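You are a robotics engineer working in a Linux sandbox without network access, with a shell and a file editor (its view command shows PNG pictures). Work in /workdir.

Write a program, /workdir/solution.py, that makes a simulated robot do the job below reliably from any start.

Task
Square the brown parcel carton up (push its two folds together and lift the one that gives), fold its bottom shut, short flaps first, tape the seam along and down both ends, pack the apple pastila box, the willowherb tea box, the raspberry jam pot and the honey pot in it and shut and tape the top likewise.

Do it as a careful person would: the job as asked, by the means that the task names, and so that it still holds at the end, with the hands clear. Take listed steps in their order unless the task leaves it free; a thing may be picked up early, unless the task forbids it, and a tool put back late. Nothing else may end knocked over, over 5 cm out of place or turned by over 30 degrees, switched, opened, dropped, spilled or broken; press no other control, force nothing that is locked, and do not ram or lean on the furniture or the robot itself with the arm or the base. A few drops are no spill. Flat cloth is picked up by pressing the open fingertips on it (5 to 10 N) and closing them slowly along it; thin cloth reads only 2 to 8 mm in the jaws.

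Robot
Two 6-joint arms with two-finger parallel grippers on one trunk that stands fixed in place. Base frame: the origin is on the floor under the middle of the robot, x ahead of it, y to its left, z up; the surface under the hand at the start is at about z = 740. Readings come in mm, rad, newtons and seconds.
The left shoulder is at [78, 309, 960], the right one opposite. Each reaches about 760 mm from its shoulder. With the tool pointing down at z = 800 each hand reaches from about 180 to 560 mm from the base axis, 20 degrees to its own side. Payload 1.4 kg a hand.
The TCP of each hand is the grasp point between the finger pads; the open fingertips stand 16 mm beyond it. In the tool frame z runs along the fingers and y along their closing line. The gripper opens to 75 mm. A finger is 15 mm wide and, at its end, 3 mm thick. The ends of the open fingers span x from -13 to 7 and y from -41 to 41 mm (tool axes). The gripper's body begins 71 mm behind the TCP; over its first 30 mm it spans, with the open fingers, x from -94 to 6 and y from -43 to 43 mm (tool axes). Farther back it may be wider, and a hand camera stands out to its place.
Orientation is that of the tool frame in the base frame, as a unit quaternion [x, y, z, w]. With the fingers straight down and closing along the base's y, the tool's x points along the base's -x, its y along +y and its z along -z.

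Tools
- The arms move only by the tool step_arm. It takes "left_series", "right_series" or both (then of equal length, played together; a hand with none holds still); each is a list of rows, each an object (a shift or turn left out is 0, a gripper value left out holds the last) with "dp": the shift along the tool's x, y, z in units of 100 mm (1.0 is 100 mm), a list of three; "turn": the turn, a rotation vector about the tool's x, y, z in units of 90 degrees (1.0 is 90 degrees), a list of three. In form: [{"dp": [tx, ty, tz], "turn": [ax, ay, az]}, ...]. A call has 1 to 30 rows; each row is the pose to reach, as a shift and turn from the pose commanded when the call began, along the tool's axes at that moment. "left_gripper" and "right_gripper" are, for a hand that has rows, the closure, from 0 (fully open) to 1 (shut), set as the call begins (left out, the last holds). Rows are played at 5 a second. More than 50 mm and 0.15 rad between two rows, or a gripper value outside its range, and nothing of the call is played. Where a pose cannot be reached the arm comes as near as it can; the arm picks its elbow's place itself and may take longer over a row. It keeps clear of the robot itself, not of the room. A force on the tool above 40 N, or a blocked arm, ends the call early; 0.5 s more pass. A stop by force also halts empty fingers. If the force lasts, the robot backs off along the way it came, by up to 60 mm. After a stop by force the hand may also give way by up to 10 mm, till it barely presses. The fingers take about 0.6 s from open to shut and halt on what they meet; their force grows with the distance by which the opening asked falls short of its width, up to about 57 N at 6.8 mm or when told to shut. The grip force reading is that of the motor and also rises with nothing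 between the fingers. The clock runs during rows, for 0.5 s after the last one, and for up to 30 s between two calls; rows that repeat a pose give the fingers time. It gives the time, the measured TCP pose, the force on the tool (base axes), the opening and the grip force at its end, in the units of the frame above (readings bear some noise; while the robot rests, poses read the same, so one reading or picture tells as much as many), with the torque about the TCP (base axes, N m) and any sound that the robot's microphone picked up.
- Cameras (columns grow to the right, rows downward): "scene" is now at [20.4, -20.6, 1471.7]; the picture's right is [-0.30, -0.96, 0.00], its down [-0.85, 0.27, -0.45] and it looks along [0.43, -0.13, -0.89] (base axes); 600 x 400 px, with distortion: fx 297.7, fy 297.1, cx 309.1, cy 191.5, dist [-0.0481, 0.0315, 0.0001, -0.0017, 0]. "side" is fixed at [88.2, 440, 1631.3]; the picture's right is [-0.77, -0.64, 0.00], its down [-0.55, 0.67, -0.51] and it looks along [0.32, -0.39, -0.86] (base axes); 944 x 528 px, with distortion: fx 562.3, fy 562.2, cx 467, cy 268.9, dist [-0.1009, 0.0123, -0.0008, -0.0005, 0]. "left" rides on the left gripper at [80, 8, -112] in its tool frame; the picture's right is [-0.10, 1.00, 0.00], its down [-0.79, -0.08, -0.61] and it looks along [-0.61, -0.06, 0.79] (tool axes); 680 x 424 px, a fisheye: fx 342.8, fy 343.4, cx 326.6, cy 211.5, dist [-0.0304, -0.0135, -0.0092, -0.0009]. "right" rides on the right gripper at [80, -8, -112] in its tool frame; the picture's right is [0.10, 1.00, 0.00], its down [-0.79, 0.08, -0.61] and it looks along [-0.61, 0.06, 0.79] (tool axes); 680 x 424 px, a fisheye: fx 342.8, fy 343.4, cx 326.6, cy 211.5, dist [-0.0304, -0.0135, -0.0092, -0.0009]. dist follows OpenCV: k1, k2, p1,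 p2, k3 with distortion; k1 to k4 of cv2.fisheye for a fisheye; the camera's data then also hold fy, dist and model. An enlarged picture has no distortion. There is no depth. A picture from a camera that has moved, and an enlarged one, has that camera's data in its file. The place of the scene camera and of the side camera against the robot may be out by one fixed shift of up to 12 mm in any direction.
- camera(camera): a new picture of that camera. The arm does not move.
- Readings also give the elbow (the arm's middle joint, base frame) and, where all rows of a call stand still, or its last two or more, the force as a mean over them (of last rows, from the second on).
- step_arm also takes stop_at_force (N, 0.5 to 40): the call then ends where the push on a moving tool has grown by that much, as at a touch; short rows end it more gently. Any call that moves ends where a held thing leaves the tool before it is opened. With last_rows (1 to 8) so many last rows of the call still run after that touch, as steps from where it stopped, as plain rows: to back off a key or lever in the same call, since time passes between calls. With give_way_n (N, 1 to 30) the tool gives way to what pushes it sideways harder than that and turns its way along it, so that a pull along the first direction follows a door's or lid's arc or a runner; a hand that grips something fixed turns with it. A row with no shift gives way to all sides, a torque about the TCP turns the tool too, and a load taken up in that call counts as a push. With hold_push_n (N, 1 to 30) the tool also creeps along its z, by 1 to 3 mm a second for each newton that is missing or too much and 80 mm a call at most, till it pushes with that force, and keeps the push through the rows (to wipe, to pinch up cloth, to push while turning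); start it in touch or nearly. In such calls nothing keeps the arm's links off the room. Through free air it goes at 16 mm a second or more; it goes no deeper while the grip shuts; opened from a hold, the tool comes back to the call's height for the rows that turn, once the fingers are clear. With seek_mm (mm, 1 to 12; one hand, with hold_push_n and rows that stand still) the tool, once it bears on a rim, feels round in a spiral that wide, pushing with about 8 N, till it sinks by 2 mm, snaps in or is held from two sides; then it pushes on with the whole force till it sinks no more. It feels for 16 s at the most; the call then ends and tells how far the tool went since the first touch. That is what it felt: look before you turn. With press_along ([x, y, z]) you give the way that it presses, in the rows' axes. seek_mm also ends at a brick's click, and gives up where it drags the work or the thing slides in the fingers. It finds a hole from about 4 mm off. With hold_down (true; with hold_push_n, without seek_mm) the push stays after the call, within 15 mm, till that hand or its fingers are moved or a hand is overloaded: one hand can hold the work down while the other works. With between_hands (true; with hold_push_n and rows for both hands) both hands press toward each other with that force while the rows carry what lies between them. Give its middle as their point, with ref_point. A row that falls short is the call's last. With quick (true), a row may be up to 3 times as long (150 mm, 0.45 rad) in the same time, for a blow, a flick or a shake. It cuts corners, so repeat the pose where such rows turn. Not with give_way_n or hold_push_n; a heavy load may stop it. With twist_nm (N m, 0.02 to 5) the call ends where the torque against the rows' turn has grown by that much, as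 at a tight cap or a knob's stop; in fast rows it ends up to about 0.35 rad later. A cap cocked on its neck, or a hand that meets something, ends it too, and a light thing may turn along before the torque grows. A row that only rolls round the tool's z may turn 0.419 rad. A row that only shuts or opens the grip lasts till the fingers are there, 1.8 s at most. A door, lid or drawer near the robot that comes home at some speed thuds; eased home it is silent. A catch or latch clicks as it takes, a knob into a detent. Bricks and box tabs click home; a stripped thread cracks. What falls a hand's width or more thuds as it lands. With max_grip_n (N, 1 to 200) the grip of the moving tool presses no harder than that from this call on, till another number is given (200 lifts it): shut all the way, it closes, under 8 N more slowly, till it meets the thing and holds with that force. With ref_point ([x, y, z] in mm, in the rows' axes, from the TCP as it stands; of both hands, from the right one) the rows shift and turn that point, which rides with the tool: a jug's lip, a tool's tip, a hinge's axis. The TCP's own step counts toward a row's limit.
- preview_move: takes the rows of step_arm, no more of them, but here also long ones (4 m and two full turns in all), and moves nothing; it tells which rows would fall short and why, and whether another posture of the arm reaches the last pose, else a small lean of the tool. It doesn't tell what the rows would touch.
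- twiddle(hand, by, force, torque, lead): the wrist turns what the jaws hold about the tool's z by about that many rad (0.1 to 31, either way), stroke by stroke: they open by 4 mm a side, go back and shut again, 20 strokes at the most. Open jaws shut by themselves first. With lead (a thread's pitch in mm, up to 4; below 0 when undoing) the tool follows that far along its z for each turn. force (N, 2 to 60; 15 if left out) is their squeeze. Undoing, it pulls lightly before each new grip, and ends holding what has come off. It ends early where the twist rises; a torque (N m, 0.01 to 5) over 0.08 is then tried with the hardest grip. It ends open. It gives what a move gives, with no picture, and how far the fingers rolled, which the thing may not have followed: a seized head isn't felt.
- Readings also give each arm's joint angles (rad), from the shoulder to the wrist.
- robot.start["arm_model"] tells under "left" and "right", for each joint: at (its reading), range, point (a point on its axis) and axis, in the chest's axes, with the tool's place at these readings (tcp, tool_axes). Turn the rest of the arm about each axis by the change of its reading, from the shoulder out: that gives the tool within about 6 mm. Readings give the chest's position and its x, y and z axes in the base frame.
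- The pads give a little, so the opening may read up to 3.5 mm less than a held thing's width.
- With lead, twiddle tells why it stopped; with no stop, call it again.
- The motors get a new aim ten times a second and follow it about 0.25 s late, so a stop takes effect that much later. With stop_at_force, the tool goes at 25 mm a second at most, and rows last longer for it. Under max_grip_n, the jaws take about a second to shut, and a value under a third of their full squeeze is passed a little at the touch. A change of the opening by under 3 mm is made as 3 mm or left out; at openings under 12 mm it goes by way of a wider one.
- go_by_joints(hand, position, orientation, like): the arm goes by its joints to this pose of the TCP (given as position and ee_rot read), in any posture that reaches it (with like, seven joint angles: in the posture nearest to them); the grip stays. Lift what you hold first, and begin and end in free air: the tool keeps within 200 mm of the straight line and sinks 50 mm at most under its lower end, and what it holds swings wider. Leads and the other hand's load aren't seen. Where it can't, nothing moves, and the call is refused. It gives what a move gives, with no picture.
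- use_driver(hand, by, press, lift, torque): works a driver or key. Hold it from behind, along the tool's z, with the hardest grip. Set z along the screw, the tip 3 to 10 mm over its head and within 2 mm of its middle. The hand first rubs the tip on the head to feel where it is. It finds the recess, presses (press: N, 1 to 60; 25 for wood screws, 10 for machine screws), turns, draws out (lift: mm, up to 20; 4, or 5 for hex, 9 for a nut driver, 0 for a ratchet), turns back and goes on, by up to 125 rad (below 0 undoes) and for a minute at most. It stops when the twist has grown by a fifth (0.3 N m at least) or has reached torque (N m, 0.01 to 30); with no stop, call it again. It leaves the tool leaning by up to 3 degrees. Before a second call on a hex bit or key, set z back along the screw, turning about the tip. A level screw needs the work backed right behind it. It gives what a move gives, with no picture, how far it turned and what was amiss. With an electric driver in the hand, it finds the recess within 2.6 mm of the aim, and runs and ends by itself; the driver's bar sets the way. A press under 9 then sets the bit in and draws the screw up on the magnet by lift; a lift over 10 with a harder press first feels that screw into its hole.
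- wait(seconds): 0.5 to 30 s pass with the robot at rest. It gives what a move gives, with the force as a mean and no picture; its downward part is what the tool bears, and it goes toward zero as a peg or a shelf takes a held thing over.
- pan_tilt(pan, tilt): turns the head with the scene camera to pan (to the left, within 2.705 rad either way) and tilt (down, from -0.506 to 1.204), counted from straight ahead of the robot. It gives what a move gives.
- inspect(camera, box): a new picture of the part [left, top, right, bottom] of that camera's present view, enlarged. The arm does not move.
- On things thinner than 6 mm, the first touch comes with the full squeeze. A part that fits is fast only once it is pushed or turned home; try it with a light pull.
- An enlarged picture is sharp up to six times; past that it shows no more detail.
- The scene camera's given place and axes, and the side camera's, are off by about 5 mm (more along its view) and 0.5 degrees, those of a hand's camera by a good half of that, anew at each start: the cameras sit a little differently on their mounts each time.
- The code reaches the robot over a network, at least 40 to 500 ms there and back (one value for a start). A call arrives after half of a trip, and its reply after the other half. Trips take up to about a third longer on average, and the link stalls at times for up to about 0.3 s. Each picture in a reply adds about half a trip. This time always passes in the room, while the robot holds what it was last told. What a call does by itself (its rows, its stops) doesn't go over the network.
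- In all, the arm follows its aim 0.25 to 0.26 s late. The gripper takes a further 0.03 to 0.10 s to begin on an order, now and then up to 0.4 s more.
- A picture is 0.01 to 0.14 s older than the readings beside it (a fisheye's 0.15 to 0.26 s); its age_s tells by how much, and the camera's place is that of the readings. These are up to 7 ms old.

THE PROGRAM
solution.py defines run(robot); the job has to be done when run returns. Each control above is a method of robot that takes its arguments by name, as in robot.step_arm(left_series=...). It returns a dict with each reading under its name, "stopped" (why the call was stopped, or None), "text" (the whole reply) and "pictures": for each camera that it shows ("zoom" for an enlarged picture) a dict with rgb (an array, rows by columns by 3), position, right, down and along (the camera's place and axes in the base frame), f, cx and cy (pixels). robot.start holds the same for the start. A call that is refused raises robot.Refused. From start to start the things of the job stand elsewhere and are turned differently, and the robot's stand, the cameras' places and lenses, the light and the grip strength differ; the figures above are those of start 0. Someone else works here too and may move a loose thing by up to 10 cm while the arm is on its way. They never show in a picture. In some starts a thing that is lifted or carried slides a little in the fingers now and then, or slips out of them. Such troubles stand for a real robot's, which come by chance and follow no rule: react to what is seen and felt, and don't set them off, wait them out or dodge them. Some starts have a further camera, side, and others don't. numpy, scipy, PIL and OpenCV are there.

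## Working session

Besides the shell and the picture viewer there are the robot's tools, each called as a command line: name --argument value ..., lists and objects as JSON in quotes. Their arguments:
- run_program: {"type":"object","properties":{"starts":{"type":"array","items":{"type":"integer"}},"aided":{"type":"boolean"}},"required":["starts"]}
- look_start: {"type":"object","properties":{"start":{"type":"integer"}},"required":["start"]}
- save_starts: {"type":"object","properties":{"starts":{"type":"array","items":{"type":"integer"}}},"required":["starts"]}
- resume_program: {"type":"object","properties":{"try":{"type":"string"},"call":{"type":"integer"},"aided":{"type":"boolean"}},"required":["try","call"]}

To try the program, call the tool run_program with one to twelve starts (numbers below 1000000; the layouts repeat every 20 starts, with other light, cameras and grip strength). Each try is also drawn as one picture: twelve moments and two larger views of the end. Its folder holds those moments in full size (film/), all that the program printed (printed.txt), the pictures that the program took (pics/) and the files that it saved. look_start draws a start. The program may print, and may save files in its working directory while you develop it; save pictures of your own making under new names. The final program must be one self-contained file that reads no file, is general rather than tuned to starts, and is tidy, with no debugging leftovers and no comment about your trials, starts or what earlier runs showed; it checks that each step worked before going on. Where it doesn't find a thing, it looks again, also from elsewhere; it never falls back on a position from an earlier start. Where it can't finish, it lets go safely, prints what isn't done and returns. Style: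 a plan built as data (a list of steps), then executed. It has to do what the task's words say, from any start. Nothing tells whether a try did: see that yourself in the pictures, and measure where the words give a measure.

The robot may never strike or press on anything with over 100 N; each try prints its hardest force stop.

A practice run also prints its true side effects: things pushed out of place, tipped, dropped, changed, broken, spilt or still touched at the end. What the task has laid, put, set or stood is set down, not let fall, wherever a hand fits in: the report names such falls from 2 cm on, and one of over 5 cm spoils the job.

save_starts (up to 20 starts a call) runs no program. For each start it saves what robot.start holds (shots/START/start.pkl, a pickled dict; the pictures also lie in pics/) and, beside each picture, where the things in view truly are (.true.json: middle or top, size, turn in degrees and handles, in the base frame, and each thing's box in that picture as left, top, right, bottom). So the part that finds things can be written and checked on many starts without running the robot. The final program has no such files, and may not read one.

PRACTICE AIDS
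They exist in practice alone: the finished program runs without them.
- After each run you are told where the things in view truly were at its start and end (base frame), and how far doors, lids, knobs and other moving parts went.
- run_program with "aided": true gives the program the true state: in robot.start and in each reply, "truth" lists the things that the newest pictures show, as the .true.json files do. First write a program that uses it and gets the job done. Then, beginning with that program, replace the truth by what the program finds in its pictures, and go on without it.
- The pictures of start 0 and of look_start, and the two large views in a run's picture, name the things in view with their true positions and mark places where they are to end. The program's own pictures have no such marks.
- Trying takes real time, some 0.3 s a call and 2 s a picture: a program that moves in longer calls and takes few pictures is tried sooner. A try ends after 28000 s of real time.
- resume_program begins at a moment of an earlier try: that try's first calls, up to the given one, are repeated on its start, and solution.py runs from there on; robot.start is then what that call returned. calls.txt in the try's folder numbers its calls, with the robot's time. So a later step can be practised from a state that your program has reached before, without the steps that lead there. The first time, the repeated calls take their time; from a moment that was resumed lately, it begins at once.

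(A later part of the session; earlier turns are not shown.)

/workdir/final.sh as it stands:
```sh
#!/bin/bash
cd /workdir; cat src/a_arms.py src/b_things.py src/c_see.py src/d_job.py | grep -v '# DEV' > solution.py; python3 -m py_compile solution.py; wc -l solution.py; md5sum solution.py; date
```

```bash
cd /workdir && sed -n 1,450p src/d_job.py
```

```text
# ---------------------------------------------------------------- the job

PARKED = {"left": Goal(vec(280, 480, 980), heading(35, 80)),
          "right": Goal(vec(190, -570, 990), heading(-65, 80))}
LOOKING = {"left": Goal(vec(400, 40, 1060), heading(-35, 55)),
           "right": Goal(vec(380, -380, 1060), heading(-10, 55))}
# Joint angles from which a hand's camera sees the flat carton.
SURVEY = {
    "left": [(-44, 50, 51, 38, 105, 97), (-71, 35, 77, 63, 46, 101), (-73, 25, 99, 46, 46, 91),
             (-49, 12, 114, -5, 96, 103), (-40, 49, 50, 52, 132, -38), (-42, 43, 68, 66, 102, -70),
             (-29, 30, 99, 44, 143, -89), (-30, 43, 83, 8, 146, -87)],
    "right": [(-10, 17, 99, 74, 66, -28), (-14, -1, 107, 55, 77, -105), (47, 44, 92, 75, 145, -95),
              (65, 1, 127, 38, 141, -72), (27, 17, 100, 74, 112, 69), (-33, 49, 67, 69, 38, 82),
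              (-41, 31, 121, 59, 29, 94), (-58, 3, 142, 14, 25, 91)]}
# Where the arms reach best for each part of the work.
FLAT_PLACE = Place(415, -210, 0)
LYING_PLACE = Place(410, -225, 0)
FOLDING_PLACE = Place(432, -180, 1)
PACKING_PLACE = Place(315, -118, 22)
GUN_PLACE = Place(422, -608, 38)
CLEAR_PLACE, TURNING_PLACE = Place(405, -495), Place(435, -585, -110)     # for a gun that has fallen
NECK_GRASP = Goal(HANDLE_NECK, heading(180, 90))      # the right hand in the gun's frame
SILL_Y = -785.0                                       # the edge of the window sill
WRIST_LEAST_X = 234.0                                 # of an arm that reaches low across the trunk


class Job:
    """What is known of the robot and the things while the plan runs."""

    def __init__(self, robot):
        self.arms = Arms(robot)
        self.eyes = Eyes(robot, self.arms)
        self.carton, self.gun = Carton(Place(440, -160)), Gun(Place(470, -560))
        self.gun_home = self.gun_grasp = self.good_in_hand = None
        self.goods, self.packed = {}, set()           # those seen outside the carton; those in it
        self.attempt, self.troubled, self.tape_laid = 0, False, False

    def see(self, thing, hands_free=True, or_else=(), hand_over_it=None):
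        """Look for a thing where it was; failing that, farther round, with the arms away, and from the hands."""
        find = partial(self.eyes.find, thing, or_else=or_else,
                       others=[other for other in (self.carton, *self.goods.values()) if other.name != thing.name])
        found = hand_over_it and find(view=self.eyes.from_hand(hand_over_it))
        found = found or (not or_else and find(40)) or find(170)
        if found is None and hands_free:
            self.park(*HANDS)
            found = find(260)
            for hand in HANDS if thing.place.y > -300 else HANDS[::-1]:
                if found is None:
                    self.arms.swing(**{hand: LOOKING[hand]}, hold=6)
                    found = find(view=self.eyes.from_hand(hand))
                    self.park(hand)
        check(found, f"the {thing.name} is not seen as it should be")
        return found

    def see_carton(self, hands_free=True, **expected):
        self.carton = replace(self.carton, **expected)
        self.carton = self.see(self.carton, hands_free)
        return self.carton.place

    def see_gun(self, or_else=()):
        self.gun = self.see(self.gun, or_else=or_else)
        self.gun_home = self.gun_home or self.gun.place
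        return self.gun.place

    def see_good(self, good, hand_over_it=None):
        self.goods[good.name] = self.see(self.goods.get(good.name, good), hand_over_it=hand_over_it)
        return self.goods[good.name].place

    def park(self, *hands):
        away = {hand: PARKED[hand] for hand in hands if self.arms.goal[hand].rows_to(PARKED[hand], 20) > 1}
        if away:
            self.arms.swing(**away)

    def approach(self, place, see, hover, **options):
        """Bring the hands to their hover goals at a thing, till it is seen to have stayed put."""
        for _ in range(4):
            goals = hover(place)
            self.arms.swing(**goals, **options)
            place, before = see(), place
            if place.near(before, 12, 6):
                if any(self.arms.goal[hand].rows_to(goal, 20) > 1 for hand, goal in goals.items()):
                    self.arms.swing(**goals)
                return place
        raise Trouble("a thing does not stay where it is")

    def holds(self, hand, width):
        return 0.8 * width - 2 < self.arms.opening(hand) < 1.3 * width + 2

    def pinch_flap(self, hand):
        self.arms.move(jaws={hand: 0}, hold=2, max_grip_n=200)
        check(self.holds(hand, CARD), f"the {hand} hand missed a flap")


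def leaning(lean):
    """The turn that makes an upright thing lean toward x and y by these angles."""
    return turn(Y, lean[0]) @ turn(X, -lean[1])


def leaned_in(hand, point, R, spot=0 * Z, most=38):
    """A spot of the tool on a point, the hand leaning toward its shoulder as the reach demands."""
    toward = unit((SHOULDER[hand] - point)[:2])
    goals = [tip_at(point, leaning(toward * lean) @ R, spot) for lean in range(0, most + 1, 2)]
    return max(goals, key=lambda goal: min(room(hand, goal), 0.15))


def prodding(hand, place, point, lean, spot=FINGERTIP):
    """A fingertip on a point, from the hand's own side: the jaws lie along the place's y and the
    hand leans outward. It is pitched as steeply as the arm's reach allows."""
    tilt = place.R @ turn(X, -lean if hand == "left" else lean)
    goals = [tip_at(point, tilt @ heading(0, pitch), spot) for pitch in range(86, 40, -3)]
    return max(goals, key=lambda goal: min(room(hand, goal), 0.3))


def from_end(place, side, lean, tipped=0.0, flip=1):
    """Tool axes for a hand at the carton's left (1) or right (-1) end with the jaws across the
    carton, leaning outward, the fingers tipped away from the robot. With flip -1 the sloping
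    edge of the fingers is on the outside."""
    (c, s), (ct, st) = cos_sin(lean), cos_sin(tipped)
    down, outward = vec(st, 0, -ct), side * Y
    x, z = flip * (outward * c + down * s), down * c - outward * s
    return place.R @ np.c_[x, np.cross(z, x), z]


def look_around(job):
    """Find the things, and learn from the flat carton how hands and cameras truly stand."""
    arms, eyes = job.arms, job.eyes
    job.park(*HANDS)
    eyes.face_the_table()
    place, shots = job.see_carton(), []
    for hand in HANDS:
        for angles in SURVEY[hand]:
            arms.swing(**{hand: pose_of(hand, np.radians(angles))}, hold=6)
            shots.append((hand, arms.read_pose(hand), eyes.from_hand(hand)))
        job.park(hand)
    check(job.see_carton().near(place, 2, 1), "the carton was moved while it was measured")
    job.carton = eyes.calibrate(job.carton, eyes.close_up(place.at(0, -WIDTH / 2), 215), shots)


# ---------------------------------------------------------------- squaring and turning the carton

def slide_flat_carton(job):
    """Draw the flat carton with two fingertips to where both hands have room at its folds."""
    arms = job.arms

    def fingers(place, height, force=0.0):
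        point = place.at(0, -70, 2 * CARD + height)
        return leaned_in("right", point, heading(place.yaw, 90), FINGERTIP).pushing(-Z * force)

    for force in (6, 8, 10):
        place = job.approach(job.carton.place, job.see_carton, lambda at: {"right": fingers(at, 85)},
                             jaws={"right": 75})
        arms.move(right=[fingers(place, 15), fingers(place, 0, force)], step=15)
        arms.move(right=fingers(FLAT_PLACE, 0, force), step=12, within=50)
        arms.move(right=fingers(FLAT_PLACE, 70), step=20)
        if job.see_carton(place=FLAT_PLACE).near(FLAT_PLACE, 35, 9):
            return
    raise Trouble("the flat carton does not slide")


def open_carton(job):
    """Push the two folds together and lift the right one, which gives, till the walls stand."""
    arms, gape = job.arms, (15, 19, 11)[job.attempt % 3]
    upper_finger = vec(4, gape / 2 + 2.5, 16)         # level with the fold when the other is on the table
    first = job.carton.corner if job.carton.corner > 6 else 0

    def tips(place, corner=0.0, gap=0.0, heights=(0.0, 0.0), force=0.0):
        c, s = cos_sin(corner)
        left = place.at(-10, LENGTH / 2 + gap, heights[0])
        right = place.at(-10, -LENGTH / 2 - WIDTH * c - gap, WIDTH * s + heights[1])
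        push, down = unit(left - right) * force, Z * min(force, 2)
        planted = down + Z * force / 3 if corner < 70 else 0
        return {"left": prodding("left", place, left, 23 + corner / 10).pushing(-push * vec(1, 1, 0) - planted),
                "right": prodding("right", place, right, 24, upper_finger).pushing(
                    push if corner else push - down)}

    def too_far_apart():
        return (np.linalg.norm(arms.pose("left").tip - arms.pose("right").tip)
                - np.linalg.norm(arms.goal["left"].tip - arms.goal["right"].tip))

    place = job.approach(job.carton.place, job.see_carton, lambda at: tips(at, first, 14, (115, 90)),
                         jaws={"left": 0, "right": gape})
    arms.reach(**tips(place, first, 14, (20, 28)))
    arms.move(**tips(place, first, 14, (-8, 0)), step=10)
    low = (arms.pose("left").tip[2] - TABLE,
           0 if first else arms.pose("right").at(upper_finger)[2] - TABLE)
    for force in (4,) if first else (6, 12, 18):
        arms.move(**tips(place, first, -3, low, force), step=5)
        check(too_far_apart() > -25, "a fingertip slipped off a fold")
    extra = 0.0
    for corner, force, at in ((20, 14, place), (38, 11, place), (52, 8, place), (64, 5, place),
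                              (76, 4, LYING_PLACE), (90, 4, LYING_PLACE)):
        if corner > first:
            arms.move(**tips(at, corner, -3, (low[0] if at is place else 16, 0), force + extra), step=10, within=55)
            extra = np.clip(extra + 0.12 * (too_far_apart() + 5), -2, 8)
    job.see_carton(False, place=LYING_PLACE, corner=98)


def set_corners(job):
    """Press the walls over beyond the square and hold them there, so that they spring back to it."""
    arms, place = job.arms, job.carton.place

    def fold(corner, height=0.0):
        c, s = cos_sin(corner)
        return prodding("right", place, place.at(-10, -LENGTH / 2 - WIDTH * c, WIDTH * s + height), 24,
                        vec(4, 10, 16))

    def top(corner, height=0.0):
        c, s = cos_sin(corner)
        return tip_at(place.at(0, 10 - WIDTH * c, 2 * CARD + WIDTH * s + height), from_end(place, 1, 55))

    beside = prodding("left", place, place.at(-10, 122, 60), 32)
    arms.move(right=fold(92).pushing(-Z * 5), left=arms.goal["left"].slack, step=15)
    arms.move(left=[beside, tip_at(place.at(0, 170, 180), top(90).R), top(110, 35)])
    arms.move(right=[fold(a).pushing(-Z * 3) for a in (102, 112)], step=12, jaws={"left": 50})
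    arms.move(left=top(112).pushing(-Z * 3), step=15)
    arms.move(left=[top(a).pushing(-Z * 6) for a in (124, 135)], right=[fold(112, 20), fold(95, 50)], step=12)
    arms.wait(8)
    arms.move(left=[top(120), top(105), top(90, 5), top(90, 50)], step=12)
    job.park(*HANDS)
    job.see_carton(corner=90)
    check(job.carton.square, "the walls do not stay square")


def stand_carton(job, end_up, to):
    """Take it by the upper one of its near flaps and turn that end up."""
    arms = job.arms

    def on_flap(place, tilt, height=0.0, radius=48):
        c, s = cos_sin(tilt)
        along, across = LONG_HINGE + radius, WIDTH / 2 + CARD / 2
        point = place.at(across * s - along * c, 12,
                         (MIDDLE_HEIGHT[end_up] + along) * s + (MIDDLE_HEIGHT[""] + across) * c + height)
        return tip_at(point, from_end(place, 1, 66, min(90 - tilt, 72)))

    job.park("right")
    place = job.approach(job.carton.place, job.see_carton, lambda at: {"left": on_flap(at, 0, 100, 88)},
                         jaws={"left": 50})
    arms.reach(left=on_flap(place, 0, 2, 85), step=20)
    arms.move(left=on_flap(place, 0, 2), step=12)
    arms.move(left=on_flap(place, 18, 15), jaws={"left": 22}, step=12)
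    job.pinch_flap("left")
    arms.move(left=[on_flap(place, 40, 17), on_flap(FOLDING_PLACE, 70, 24), on_flap(to, 90, 28)], step=15)
    standing = on_flap(to, 90, 3)
    arms.move(left=standing, step=8)
    arms.move(jaws={"left": 30}, hold=2)
    arms.move(left=[standing.shifted(to.R @ vec(0, 25, 50)), standing.shifted(vec(-30, 130, 80))], step=20)
    job.see_carton(place=to, end_up=end_up)


def by_end_walls(place, height, gap=0.0, force=0.0, x=0.0):
    """The shut fingertips of both hands on the end walls."""
    return {hand: tip_at(place.at(x, side * (105 + gap), height),
                         place.R @ turn(X, -37 * side) @ heading(0, 62)).pushing(place.R @ Y * -side * force)
            for hand, side in zip(HANDS, (1, -1))}


def take_by_end_walls(job, height, force, x=0.0):
    over = MIDDLE_HEIGHT[job.carton.end_up] + 130
    place = job.approach(job.carton.place, job.see_carton, lambda at: by_end_walls(at, over, 40),
                         jaws={"left": 0, "right": 0})
    job.arms.reach(**by_end_walls(place, height, 16, x=x))
    job.arms.move(**by_end_walls(place, height, 0, 1, x), step=8)
    job.arms.move(**by_end_walls(place, height, 0, force, x), step=8)


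def leave_end_walls(job, place, height):
    job.arms.swing(**by_end_walls(place, height, 25), step=12)
    job.arms.move(**by_end_walls(place, 230, 50))


def shift_carton(job, to, force, suits=lambda place: True):
    """Slide the standing carton between the hands, unless it stands near enough."""
    height = 88
    for distance, angle in ((14, 5), (20, 7), (25, 9)):
        if job.carton.place.near(to, distance, angle) and suits(job.carton.place):
            return
        take_by_end_walls(job, height, force)
        job.arms.reach(**by_end_walls(to, height + 3, 0, force), step=10)
        leave_end_walls(job, to, height)
        job.see_carton(place=to)
    check(job.carton.place.near(to, 30, 10), "the carton does not slide to its place")


def tip_carton(job):
    """Lift it between two fingertips near its front, so that it swings onto its side."""
    arms, off_middle = job.arms, 46
    take_by_end_walls(job, 112, 6, -off_middle)
    arms.move(**by_end_walls(job.carton.place, 180, 0, 6, 10), step=8, hold=5)
    for height in (150, MIDDLE_HEIGHT[""] + off_middle - 4):
        arms.move(**by_end_walls(LYING_PLACE, height, 0, 6, -9), step=8)
    leave_end_walls(job, LYING_PLACE, height)
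    job.see_carton(place=LYING_PLACE, end_up="", corner=90, flaps=FOLDS[0], taped=True)


# ---------------------------------------------------------------- folding the flaps

def across_short_flaps(carton, y, z, tipped=18, lean=37, force=0.0):
    """The right hand's fingertips over the left short flap and its heel over the right one."""
    goal = tip_at(carton.at(-5, y, z), from_end(carton.place, -1, lean, tipped, -1))
    return goal.pushing(-Z * force).pushing(-Z * force, carton.at(-5, y - 110, z))


def fold_left_flap(job):
    """Bend it in the jaws, which does not push the walls askew, then press it on down."""
    arms, first = job.arms, job.carton.flaps[0]

    def on_flap(place, angle, lean, radius=48, gape=0.0, force=0.0, pitch=72):
        c, s = cos_sin(angle)
        point = replace(job.carton, place=place).at(-10, 101.75 - radius * s, radius * c - 2 * CARD)
        return tip_at(point, place.R @ turn(X, lean) @ heading(0, pitch), vec(0, gape / 2, 16)).pushing(
            place.R @ vec(0, -min(c / 2, 0.25), -1) * force)

    job.park("left")
    flap = partial(on_flap, job.approach(job.carton.place, job.see_carton,
                                         lambda at: {"right": on_flap(at, first, 0, 98, pitch=58)},
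                                         jaws={"right": 50}))
    arms.reach(right=flap(first, first), step=15)
    job.pinch_flap("right")
    arms.move(right=[flap(first, first, force=3), flap(28, 28, force=6)], step=10)
    check(job.holds("right", CARD), "the left flap is blocked")
    arms.move(right=[flap(a, a, force=6) for a in (45, 61)], step=10, within=20)
    arms.move(right=flap(76, 58, 52, 14, 6), jaws={"right": 14}, step=10)
    arms.move(right=[flap(92, 45, 52, 40, 5.5), flap(108, 35, 50, 40, 4.5)], jaws={"right": 40}, step=10, hold=8)
    arms.move(right=[flap(60, 35, 55, 40), flap(35, 25, 95, 40), flap(25, 10, 125, pitch=58)], step=20)
    job.see_carton(flaps=FOLDS[1])


def fold_right_flap(job):
    """Push it in against the left hand, which braces the other end."""
    arms, carton = job.arms, job.carton
    left = carton.place.R @ Y

    def brace(gap, z=-22, force=0.0):
        square_on = from_end(carton.place.moved(0, 0, carton.corner - 90), 1, 56)
        return tip_at(carton.at(0, 105 + gap, z), square_on).pushing(-left * force)

    def on_flap(angle, radius, gap=0.0, force=0.0):
        c, s = cos_sin(angle)
        goal = across_short_flaps(carton, radius * s - 101.75 - (gap + 5) * c, radius * c + gap * s,
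                                  max(38 - angle / 2.6, 6), min(58 - angle / 3, 37))
        return goal.shifted(carton.place.R @ X * (3 + 5 * s)).pushing((left * c - Z * s) * force)

    arms.swing(brace(45, 45), on_flap(0, 110, 35), jaws={"left": 60, "right": 0})
    arms.reach(brace(18), on_flap(0, 55, 18), step=20)
    for angle, force in ((10, 4), (35, 5.5), (65, 5), (103, 4.5)):
        if angle > carton.flaps[1] - 10:
            arms.move(brace(0, force=max(force * cos_sin(angle)[0], 0)), on_flap(angle, 55, 0, force), step=10)
    arms.wait(2)
    check(arms.miss("right") < 20, "the right flap does not go down")
    arms.move([brace(20), brace(60, 45)], [on_flap(60, 60, 15), across_short_flaps(carton, -30, 65)], step=15)
    job.see_carton(False, flaps=FOLDS[2])


def hold_short_flaps(job):
    """Keep both down with the right hand, so that a long flap can pass over them."""
    arms, across = job.arms, partial(across_short_flaps, job.carton)
    if arms.goal["right"].rows_to(across(-30, 65), 50) > 2:
        arms.swing(right=across(-60, 110), jaws={"right": 0})
    arms.reach(right=across(62, 58))
    arms.move(right=[across(62, 20), across(57, -3, force=2.5)], step=10, within=22)
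    check(job.carton.place.near(job.see_carton(False, flaps=(88, 92, 0, 0)), 26, 9), "the hand pushes the carton away")


def on_long_flap(carton, side, angle, y=70, radius=51, force=0.0):
    """The left hand's jaws about the left corner of the far (1) or near (-1) long flap."""
    c, s = cos_sin(angle)
    hinge = vec(side * 71.75, y, -CARD)
    goal = tip_at(carton.at(*(hinge + radius * vec(-side * s, 0, c))),
                  from_end(carton.place, 1, 82, side * angle))
    return goal.pushing(-Z * force, carton.at(*hinge))


def take_long_flap(job, flap, angle):
    job.arms.swing(left=flap(angle, 165, 62), jaws={"left": 52})
    job.arms.reach(left=flap(angle, 125, 54))
    job.arms.move(left=flap(angle), step=15)
    job.pinch_flap("left")


def leave_long_flap(job, flap, angle):
    job.arms.move(left=flap(angle), step=15)
    job.arms.move(jaws={"left": 22}, hold=2)
    job.arms.move(left=flap(angle, 145, 60), step=20)


def spread_long_flaps(job):
    """Bend them a little outward, as they block the short ones when they lean in."""
    for side in (1, -1):
        flap = partial(on_long_flap, job.carton, side)
        take_long_flap(job, flap, 0)
        job.arms.move(left=[flap(0, force=8), flap(-20, force=8)], step=10, hold=10)
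        leave_long_flap(job, flap, -4)
        job.see_carton()


def fold_long_flap(job, side):
    """Take a long flap by its corner and crease it over the short ones."""
    arms, carton, index = job.arms, job.carton, 2 if side > 0 else 3
    flap = partial(on_long_flap, carton, side)
    take_long_flap(job, flap, carton.flaps[index])
    arms.move(left=[flap(a, force=1 + a / 8) for a in np.linspace(carton.flaps[index], 35, 4)[1:]], step=10, within=20)
    if side > 0:
        arms.move(right=[across_short_flaps(carton, *spot) for spot in ((45, 60), (20, 100), (-60, 100))], step=20)
    arms.move(left=[flap(a, force=1 + a / 8) for a in (50, 66, 80)], step=10)
    if arms.miss("left") > 10:
        arms.move(left=flap(73, force=10), step=10)
    arms.wait(25)
    arms.move(left=flap(62, force=4), step=15)
    leave_long_flap(job, flap, 45)
    job.park("right")
    job.see_carton(flaps=FOLDS[index + 1])
    check(job.carton.flaps[index] > 25, "a long flap does not stay bent")


# ---------------------------------------------------------------- taping

def room_at_window(goal):
    """The room of the right arm, or that of its hand to the window sill (100 mm) if that is less."""
    outmost = min(goal.at(vec(*spot))[1] for spot in ((-100, 62, -70), (-100, -62, -70), (100, 0, -119)))
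    return min(room("right", goal), (outmost - SILL_Y) / 100)


def along_gun(gun):
    """Tool axes for fingers that point down with the jaws across the gun."""
    flip = 180 * (gun.place.R @ X @ unit(gun.place.at() - SHOULDER["right"]) < -0.2)
    return heading(gun.place.yaw + flip, 90)


def about_handle(gun, height=0.0):
    point = gun.frame.at(HANDLE_MIDDLE - 14 * X * bool(gun.roll)) + Z * height
    return leaned_in("right", point, along_gun(gun), most=20)


def shift_gun(job, to):
    """Carry the gun by the middle of its handle to a place, turned as near to it as the wrist
    allows. If it lies upside down, stand it on its back there."""
    arms = job.arms

    def carried(gun, height):
        return (gun.frame @ grasp).pushing(Z * GUN_WEIGHT, gun.frame.at(GUN_MASS_CENTRE)).shifted(Z * height)

    job.approach(job.gun.place, job.see_gun, lambda at: {"right": about_handle(job.gun, 85)}, jaws={"right": 62})
    arms.swing(right=about_handle(job.gun, 60))
    arms.reach(right=about_handle(job.gun, 25), step=20)
    arms.move(right=about_handle(job.gun), step=15, within=15)
    arms.move(jaws={"right": 0}, hold=3, max_grip_n=200)
    check(job.holds("right", HANDLE_WIDTH), "the hand missed the tape gun's handle")
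    grasp = job.gun.frame.inverse @ about_handle(job.gun)
```

```bash
cd /workdir && sed -n 451,900p src/d_job.py
```

```text
    ends = [Gun(to.moved(0, 0, yaw), job.gun.roll) for yaw in sorted(range(-180, 180, 10), key=abs)]
    end = max(ends, key=lambda gun: min(room_at_window(carried(gun, 30)), 0.1))
    arms.move(right=carried(job.gun, 30), step=20)
    arms.swing(right=carried(end, 30), step=20)
    if end.roll and end.place.near(to, 1, 25):
        end = Gun(end.place.moved(100, -10), -100)
        arms.move(right=carried(end, 30), step=20)
    down = carried(end, -2).slack
    arms.move(right=[carried(end, 3), down], step=10)
    arms.move(jaws={"right": 62}, hold=2)
    job.gun = end
    arms.move(right=down.shifted(-90 * down.R @ Z), within=60)
    job.park("right")


def lay_gun_over(job):
    """Tip a gun that stands on an edge onto its side plate."""
    def finger(aside, height):
        point = job.gun.frame.at(TAPE_ROLL + Z * aside) + Z * height
        return leaned_in("right", point, along_gun(job.gun), FINGERTIP)

    job.arms.swing(right=finger(60, 100), jaws={"right": 0})
    job.arms.reach(right=finger(50, 20), step=20)
    job.arms.move(right=[finger(-50, 55), finger(-50, 110)], step=10)
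    job.park("right")


def draw_gun_in(job):
    """Drag it with two fingertips on its roll to where the hand has room at its handle."""
    def fingers(point, height, force=0.0):
        top = vec(*point[:2], TABLE + GUN_THICKNESS + height)
        return leaned_in("right", top, heading(10, 90), FINGERTIP, most=50).pushing(-Z * force)

    begin, end = job.gun.frame.at(TAPE_ROLL), CLEAR_PLACE.at()
    check(room_at_window(fingers(begin, 15)) > 0, "the tape gun lies out of reach")
    job.arms.swing(right=fingers(begin, 50), jaws={"right": 30})
    job.arms.move(right=[fingers(begin, 15), fingers(begin, 0, 8)], step=10)
    job.arms.move(right=fingers(end, 0, 8), step=10, within=70)
    job.arms.move(right=fingers(end, 50), step=20)
    job.gun = job.gun.varied((*(end - begin)[:2], 0))
    job.park("right")


def lay_gun(job, to=GUN_PLACE):
    """Have the gun lie on its side plate at a place, from however it lies."""
    job.park(*HANDS)
    for _ in range(7):
        place = job.see_gun(job.gun.other_states if job.troubled else ())
        if place.near(to, 20, 8) and not job.gun.roll:
            return place
        if job.gun.roll % 180:
            lay_gun_over(job)
        elif min(room_at_window(about_handle(job.gun, height)) for height in (0, 85)) < 0.1:
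            draw_gun_in(job)
        else:
            shift_gun(job, TURNING_PLACE if job.gun.roll else to)
    raise Trouble("the tape gun does not come to its place")


def return_gun(job):
    lay_gun(job, job.gun_home)


def gun_at(job, roller, R, push=0 * Z):
    """The right hand's goal that puts the gun's roller on a point, with R as the gun's axes."""
    goal = Goal(roller + R @ (job.gun_grasp.p - ROLLER), R @ job.gun_grasp.R)
    return goal.pushing(Z * GUN_WEIGHT, roller + R @ (GUN_MASS_CENTRE - ROLLER)).pushing(push, roller)


def gun_lying(job, place, height):
    return gun_at(job, place.at(*ROLLER) + Z * height, place.R)


def gun_taping(job, y, z, tilt=0.0, push=(0.0, 0.0)):
    """The gun upright in the plane of the seam, its handle tilted toward the left end."""
    c, s = cos_sin(tilt)
    nose, R = vec(0, -s, -c), job.carton.place.R
    return gun_at(job, job.carton.at(0, y, z), R @ np.c_[nose, np.cross(-X, nose), -X], R @ vec(0, *push))


def make_room_for_gun(job, force):
    """Slide the carton to where the right arm clears the trunk with the gun at the left end."""
    def clearance(place):
        hand = Goal(place.at(5, 302, 78), heading(place.yaw, 0, -92))
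        return links("right", job.arms.skew["right"].motor_angles(hand))[-1][0] - WRIST_LEAST_X

    lack = np.clip(40 - clearance(FOLDING_PLACE), 0, 60)
    shift_carton(job, FOLDING_PLACE.moved(0.4 * lack, 0, -0.1 * lack), force, lambda place: clearance(place) > 14)


def see_gun_in_hand(job, spread=vec(3, 1, 2, 10), slips=((0, 0), (0, -14), (0, -28), (14, 0), (0, -42))):
    """Learn from the hub of its roll how far the gun has slid along its handle and swung down."""
    seats = [small_motion(vec(slide, 0, 0, 0, swing, 0)) @ job.gun_grasp.inverse for slide, swing in slips]
    seen = job.eyes.find_held("right", GUN_HUB, "crimson", seats, spread)
    seat = seen or seats[0]
    job.gun_grasp, job.eyes.in_hand["right"] = seat.inverse, placed(GUN_HULL, seat.p, seat.R)
    return seen


def take_gun(job):
    """Grip the neck of its handle so that the hand is level when the gun is upright."""
    arms = job.arms

    def neck(place, height=0.0):
        return Goal(place.at(*HANDLE_NECK) + Z * height, heading(place.yaw + 180, 90))

    place = job.approach(lay_gun(job), job.see_gun, lambda at: {"right": neck(at, 100)}, jaws={"right": 62})
    arms.reach(right=neck(place, 30), step=20)
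    arms.move(right=neck(place), step=15, within=15)
    arms.move(jaws={"right": 0}, hold=3, max_grip_n=200)
    check(job.holds("right", HANDLE_WIDTH), "the hand missed the tape gun's handle")
    job.gun_grasp = NECK_GRASP
    see_gun_in_hand(job, vec(6, 3, 5, 0.5), [(0, 0), (12, 0)])
    arms.move(right=gun_lying(job, place, 120), step=20)
    arms.swing(right=gun_taping(job, -260, 20), hold=2)
    check(see_gun_in_hand(job) and job.gun_grasp.rows_to(NECK_GRASP, 26) < 1, "the tape gun has slid in the fingers")


def put_gun(job):
    """Lay it down with the hand upright; if it has swung in the fingers, the table sets it level."""
    arms, job.gun_grasp = job.arms, NECK_GRASP
    if arms.goal["right"].R[2, 2] > -0.7:
        arms.swing(right=gun_taping(job, -260, 60))
    arms.swing(right=gun_lying(job, GUN_PLACE, 130))
    arms.move(right=gun_lying(job, GUN_PLACE, 20), step=14, within=80)
    lying = gun_lying(job, GUN_PLACE, 0)
    arms.move(right=[lying, lying.slack], step=8, within=80)
    arms.move(jaws={"right": 62}, hold=2)
    job.gun, job.gun_grasp, job.eyes.in_hand["right"] = Gun(GUN_PLACE), None, None
    arms.move(right=lying.slack.shifted(Z * 110))


def roller_at(job, goal):
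    """Where the roller is for this pose of the hand, along the carton's y and z."""
    return (job.carton.place.R.T @ ((goal @ job.gun_grasp.inverse).at(ROLLER) - job.carton.at()))[1:]


def roll(job, *goals):
    """Lead the roller through these goals, and give by how much it ends off the last."""
    job.arms.move(right=list(goals), step=8)
    off = roller_at(job, job.arms.pose("right")) - roller_at(job, goals[-1])
    check(np.abs(off).max() < 18 and job.holds("right", HANDLE_WIDTH), "the tape gun's roller is off its way")
    return off


def press_roller(job, y, z, tilt, push):
    """Press the roller on the carton, and give by how much that surface is off."""
    way, off = unit(vec(*push)), 0.0
    while abs(off) < 24:
        beyond = roll(job, gun_taping(job, *(vec(y, z) + off * way), tilt, push)) @ way
        off += beyond
        if abs(beyond) < 4 or off * beyond <= 0:
            return off * way.sum()
    raise Trouble("the roller does not bear on the carton")


def tape_seam(job):
    """While the left hand holds the flaps shut, roll the tape up the right end and along the seam."""
    arms, gun = job.arms, partial(gun_taping, job)

    def holder(y, z, force=0.0):
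        x = FLAP * np.diff(np.sin(np.radians(job.carton.flaps[2:])))[0] / 2 * (z > 25)
        return tip_at(job.carton.at(x, y, z), from_end(job.carton.place, 1, 48)).pushing(-Z * force)

    arms.swing(left=holder(70, 85), jaws={"left": 75})
    check(job.carton.place.near(job.see_carton(False), 15, 4), "the carton has left its place")
    arms.reach(left=holder(55, 65))
    arms.move(left=holder(55, 30, 1), step=10)
    arms.move(jaws={"left": 50}, hold=2)
    arms.move(left=[holder(55, 15, 7), holder(55, 0, 19)], step=8)
    check(abs(arms.pose("left").tip[2] - job.carton.at()[2]) < 8, "the long flaps are not held shut")
    job.see_carton(False, flaps=FOLDS[-1])
    arms.reach(right=gun(-135, -TAB), step=20)
    arms.heard = ""
    dy = press_roller(job, -116, -TAB, 0, (4.8, 0))
    roll(job, gun(dy - 116, -10, 0, (4.8, 0)))
    roll(job, gun(dy - 118, -8), gun(dy - 118, 16), gun(dy - 94, 18))
    dz = press_roller(job, dy - 93, 12, 0, (0, -4.5))
    roll(job, gun(dy - 45, dz + 12, 0, (0, -5)))
    check("rip" in arms.heard, "the tape does not unroll")
    arms.move(left=[holder(55, 10), holder(70, 70), holder(230, 70)], step=20)
    job.park("left")
    roll(job, gun(dy + 81, dz + 12, 0, (0, -5)))
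    roll(job, gun(dy + 81, dz + 20))


def tape_left_end(job):
    """Tilt the gun over the edge, roll it down the wall and draw it away, which cuts the tape."""
    arms, gun = job.arms, partial(gun_taping, job)

    def holder(z, yaw=-73, pitch=49, y=40):
        return tip_at(job.carton.at(-15, y, z), heading(yaw, pitch, -66))

    tilt = 92
    over_the_gun = [tip_at(vec(500, 180, 1100), heading(-15, 30, -55)), holder(170, -56, 30, 15),
                    holder(70, -64, 42, 20)]
    arms.move(right=[gun(100, 25, 45), gun(112, 22, tilt), gun(128, 15, tilt)], step=12)
    arms.reach(right=gun(126, -10, tilt), step=10)
    arms.swing(left=over_the_gun[0], jaws={"left": 0})
    arms.move(left=over_the_gun[1:])
    arms.move(left=[holder(15), holder(1).pushing(vec(0, 1.5, -11))], step=15, within=20)
    dy = press_roller(job, 116, -10, tilt, (-4.3, 0))
    roll(job, gun(dy + 116, -TAB - 3, tilt, (-4.3, 0)))
    job.tape_laid = True
    arms.move(right=gun(dy + 124, -TAB - 3, tilt), step=8)
    arms.move(left=[holder(15), *over_the_gun[::-1]], step=25)
    job.park("left")
    arms.move(right=[gun(150, -35, 60), gun(180, 0, 30), gun(180, 50)], step=15)
    arms.move(right=gun(-150, 70))


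def check_tape(job):
    """See that tape lies all along the seam and down both ends."""
    job.park(*HANDS)
    place, carton, job.tape_laid = job.see_carton(), job.carton, False
    check(shows_tape(job.eyes.close_up(carton.at(), 140), carton, [(y, 0) for y in range(-90, 91, 10)]),
          "tape is missing along the seam")
    job.arms.swing(**by_end_walls(place, carton.at()[2] - TABLE + 15, 65, x=-35), hold=2)
    for hand, y in zip(HANDS, (104, -104)):
        check(shows_tape(job.eyes.from_hand(hand), carton, [(y, z) for z in (-12, -24, -36)]),
              f"tape is missing down the {hand} end")


# ---------------------------------------------------------------- packing

def about_good(good, place, height=0.0, held=False):
    """The left hand about a good outside the carton, as upright as the arm's reach allows. A hand
    that leans comes in aslant; once held, the good leans with it, about its foot."""
    upright = heading(-20 if good.round else wrap(place.yaw, 180) - 90, 90)
    pivot, slant = (good.grip_height, 0) if held else (8, 0.6 * height)
    goal = leaned_in("left", place.at(z=BOARD + good.grip_height - pivot + height), upright, pivot * Z)
    return goal.shifted(-slant * goal.R[:, 2] * (X + Y))


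def pick_good(job, good):
    """Grip it gently from above."""
    arms, grip = job.arms, partial(about_good, good)
    job.park(*HANDS)
    place = job.approach(job.see_good(good), partial(job.see_good, good, "left"), lambda at: {"left": grip(at, 105)},
                         jaws={"left": 75 if good.size[2] > 50 else 66}, hold=3)
    arms.reach(left=grip(place, 58), step=20)
    arms.move(left=grip(place), step=12, within=14)
    arms.follow({}, jaws={"left": 0}, hold=5, max_grip_n=good.squeeze)
    check(job.holds("left", good.size[0]), f"the hand missed the {good.name}")
    job.good_in_hand = job.goods[good.name]
    settled, lifted = (grip(place, height, True).pushing(Z * good.weight) for height in (12, 105))
    arms.follow({"left": [settled]}, step=5, hold=5)      # ends early if the jaws close further
    arms.move(left=lifted, step=15)
    check(job.holds("left", good.size[0]), f"the {good.name} has slipped out of the hand")


def pack_good(job, good):
    """Lower it into its corner of the carton, leaning so that the hand clears the flaps."""
    arms = job.arms

    def holding(foot, yaw, lean):
        return leaned_in("left", foot, leaning(lean) @ heading(yaw, 90), good.grip_height * Z)

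    def slot(height, inward=0.0, load=1):
        foot = place.at(*vec(*good.slot) * (1 - inward), 2 * CARD + height)
        return holding(foot, place.yaw + good.hand_yaw, place.R[:2, :2] @ good.lean).pushing(Z * good.weight * load)

    def lower(*spots, within):
        arms.move(left=[slot(*spot) for spot in spots], step=12, within=within)
        check(job.holds("left", good.size[0]), f"the {good.name} has slipped out of the hand")

    place = job.see_carton(False)
    check(place.near(PACKING_PLACE, 35, 12), "the carton has left its place")
    arms.swing(left=holding(vec(370, 60, TABLE + 205), -45, (-16, 13)))
    arms.swing(left=slot(195, 0.4))
    arms.reach(left=slot(185, 0.4))
    lower((150, 0.35), (120, 0.25), within=25)
    lower((90, 0.1), (50,), within=25)
    lower((15,), (3, 0, 0), within=28)
    arms.move(jaws={"left": good.size[0] + 10}, hold=3)
    job.good_in_hand = None
    job.packed.add(job.goods.pop(good.name).name)
    arms.move(left=[slot(*spot, 0) for spot in ((40, 0), (80, 0.2), (120, 0.4), (185, 0.4))], step=20)


def put_good_back(job):
    good, job.good_in_hand = job.good_in_hand, None
    job.arms.swing(left=about_good(good, good.place, 105, True))
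    job.arms.move(left=about_good(good, good.place, 0, True), step=12)
    job.arms.move(jaws={"left": good.size[0] + 20}, hold=3)
    job.arms.move(left=about_good(good, good.place, 105), step=20)


# ---------------------------------------------------------------- when a step goes wrong

def back_off(job, hand):
    """Draw a hand back along its fingers, raise it and swing it outward."""
    arms, pose = job.arms, job.arms.pose(hand)
    keep = hand == "left" and job.good_in_hand and job.holds(hand, job.good_in_hand.size[0])
    if pose.rows_to(PARKED[hand], 40) > 2:
        arms.swing(**{hand: pose}, jaws={} if keep else {hand: min(arms.opening(hand) + 16, 75)}, hold=2)
        rise = np.clip(job.carton.place.at(z=200)[2] - pose.tip[2], 0, 200) * (pose.R[2, 2] < -0.9)
        clear = leaned_in(hand, pose.p - pose.R[:, 2] * (0 if rise else 55) + Z * (rise + 10), pose.R)
        arms.follow({hand: [clear if room(hand, clear) > 0 else pose]}, step=20)
        q = joints(hand, arms.pose(hand))
        while pose_of(hand, q).tip[2] < TABLE + 310 and q[1] > -0.5:
            q[1] -= 0.05
        arms.swing(**{hand: pose_of(hand, q)})
        arms.swing(**{hand: pose_of(hand, np.r_[joints(hand, PARKED[hand])[0], q[1:]])})
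    if keep:
        put_good_back(job)
    job.park(hand)


def lift_gun_off(job):
    arms, pose = job.arms, job.arms.pose("right")
    y, z = roller_at(job, pose)
    if abs(y) < 200:
        held = pose.pushing(Z * GUN_WEIGHT, (pose @ job.gun_grasp.inverse).p)
        out = job.carton.place.R @ Y * np.sign(y) * 25 * (z < 5)
        arms.swing(right=held.shifted(out))
        arms.move(right=[held.shifted(out + Z * (80 - z)), gun_taping(job, y, 90), gun_taping(job, -200, 90)], step=20)


def let_go(job):
    """Set down what the hands hold and bring them clear of everything."""
    with suppress(Trouble):
        back_off(job, "left")
    with suppress(Trouble):
        if job.gun_grasp and job.holds("right", HANDLE_WIDTH):
            lift_gun_off(job)
            put_gun(job)
        job.gun_grasp = job.eyes.in_hand["right"] = None
        back_off(job, "right")


def take_stock(job):
    check(not job.gun_grasp, "the tape gun is still in the hand")
    job.park(*HANDS)
    job.carton = job.see(job.carton, or_else=job.carton.other_states)


# ---------------------------------------------------------------- the plan

class Step:
    """An action with its arguments. It is left out if its stage begins with a carton for which
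    the condition does not hold."""

    def __init__(self, action, *arguments, when=lambda job: True):
        self.action, self.arguments, self.when = action, arguments, when


def lies(job):
    return not job.carton.end_up


def unsquared(job):
    return lies(job) and not job.carton.square


def untaped(job):
    return not job.tape_laid


def stands_up(flap):
    return lambda job: job.carton.flaps[flap] < 30


def shutting(force):
    return [Step(shift_carton, FOLDING_PLACE, force),
            Step(spread_long_flaps, when=lambda job: job.attempt and stands_up(1)(job)),
            Step(fold_left_flap, when=stands_up(0)),
            Step(fold_right_flap, when=stands_up(2)),
            Step(hold_short_flaps, when=stands_up(2)),
            Step(fold_long_flap, 1, when=stands_up(2)),
            Step(fold_long_flap, -1, when=stands_up(3)),
            Step(make_room_for_gun, force, when=untaped),
            Step(take_gun, when=untaped),
            Step(tape_seam, when=untaped),
            Step(tape_left_end, when=untaped),
            Step(put_gun, when=untaped),
            Step(check_tape)]


def packing(good):
    def outside(job):
        return good.name not in job.packed

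    return [Step(shift_carton, PACKING_PLACE, 10, when=lambda job: not job.carton.place.near(PACKING_PLACE, 28, 10)),
            Step(pick_good, good, when=outside),
            Step(pack_good, good, when=outside)]


PLAN = [
    ("look round", [Step(look_around)]),
    ("lay the tape gun ready", [Step(lay_gun)]),
    ("square the carton up", [
        Step(slide_flat_carton, when=lambda job: lies(job) and job.carton.corner < 15),
        Step(open_carton, when=unsquared),
        Step(set_corners, when=unsquared),
        Step(stand_carton, "bottom", FOLDING_PLACE, when=lies)]),
    ("shut and tape the bottom", [Step(stand_carton, "bottom", FOLDING_PLACE, when=lies), *shutting(4)]),
    ("turn the carton upright", [
        Step(tip_carton, when=lambda job: job.carton.end_up == "bottom"),
        Step(stand_carton, "top", PACKING_PLACE, when=lambda job: job.carton.end_up != "top")]),
    *[("pack the " + good.name, packing(good)) for good in (PASTILA, TEA, JAM, HONEY)],
    ("shut and tape the top", shutting(12)),
    ("put the tape gun back", [Step(return_gun)]),
]
ATTEMPTS = 8


def carry_out(job, name, steps):
    """Do the steps of a stage; where one goes wrong, let go, look, and begin the stage anew."""
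    for job.attempt in range(ATTEMPTS):
        try:
            if job.attempt:
                take_stock(job)
            for step in [step for step in steps if step.when(job)]:
                step.action(job, *step.arguments)
            return True
        except (Trouble, job.arms.robot.Refused) as trouble:
            print(f"{name}: {trouble}")
            job.troubled = True
            let_go(job)
    return False


def run(robot):
    job = Job(robot)
    for done, (name, steps) in enumerate(PLAN):
        if not carry_out(job, name, steps):
            tidied = job.gun_home is None or carry_out(job, *PLAN[-1])
            print("Not done: " + "; ".join(name for name, _ in PLAN[done:-1 if tidied else None]))
            return
    print("The carton is packed, shut and taped.")
```

```bash
cd /workdir && ./final.sh && rm -rf src_105 && cp -r src src_105 && awk '{ if (length($0) > 120) print FILENAME": "FNR": "length($0) }' solution.py; grep -n "DEV\|truth\|open(" solution.py
```

```text
1740 solution.py
8fb853ec7ed72bd8fdade49d0ec8117e  solution.py
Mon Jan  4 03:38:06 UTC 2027
```

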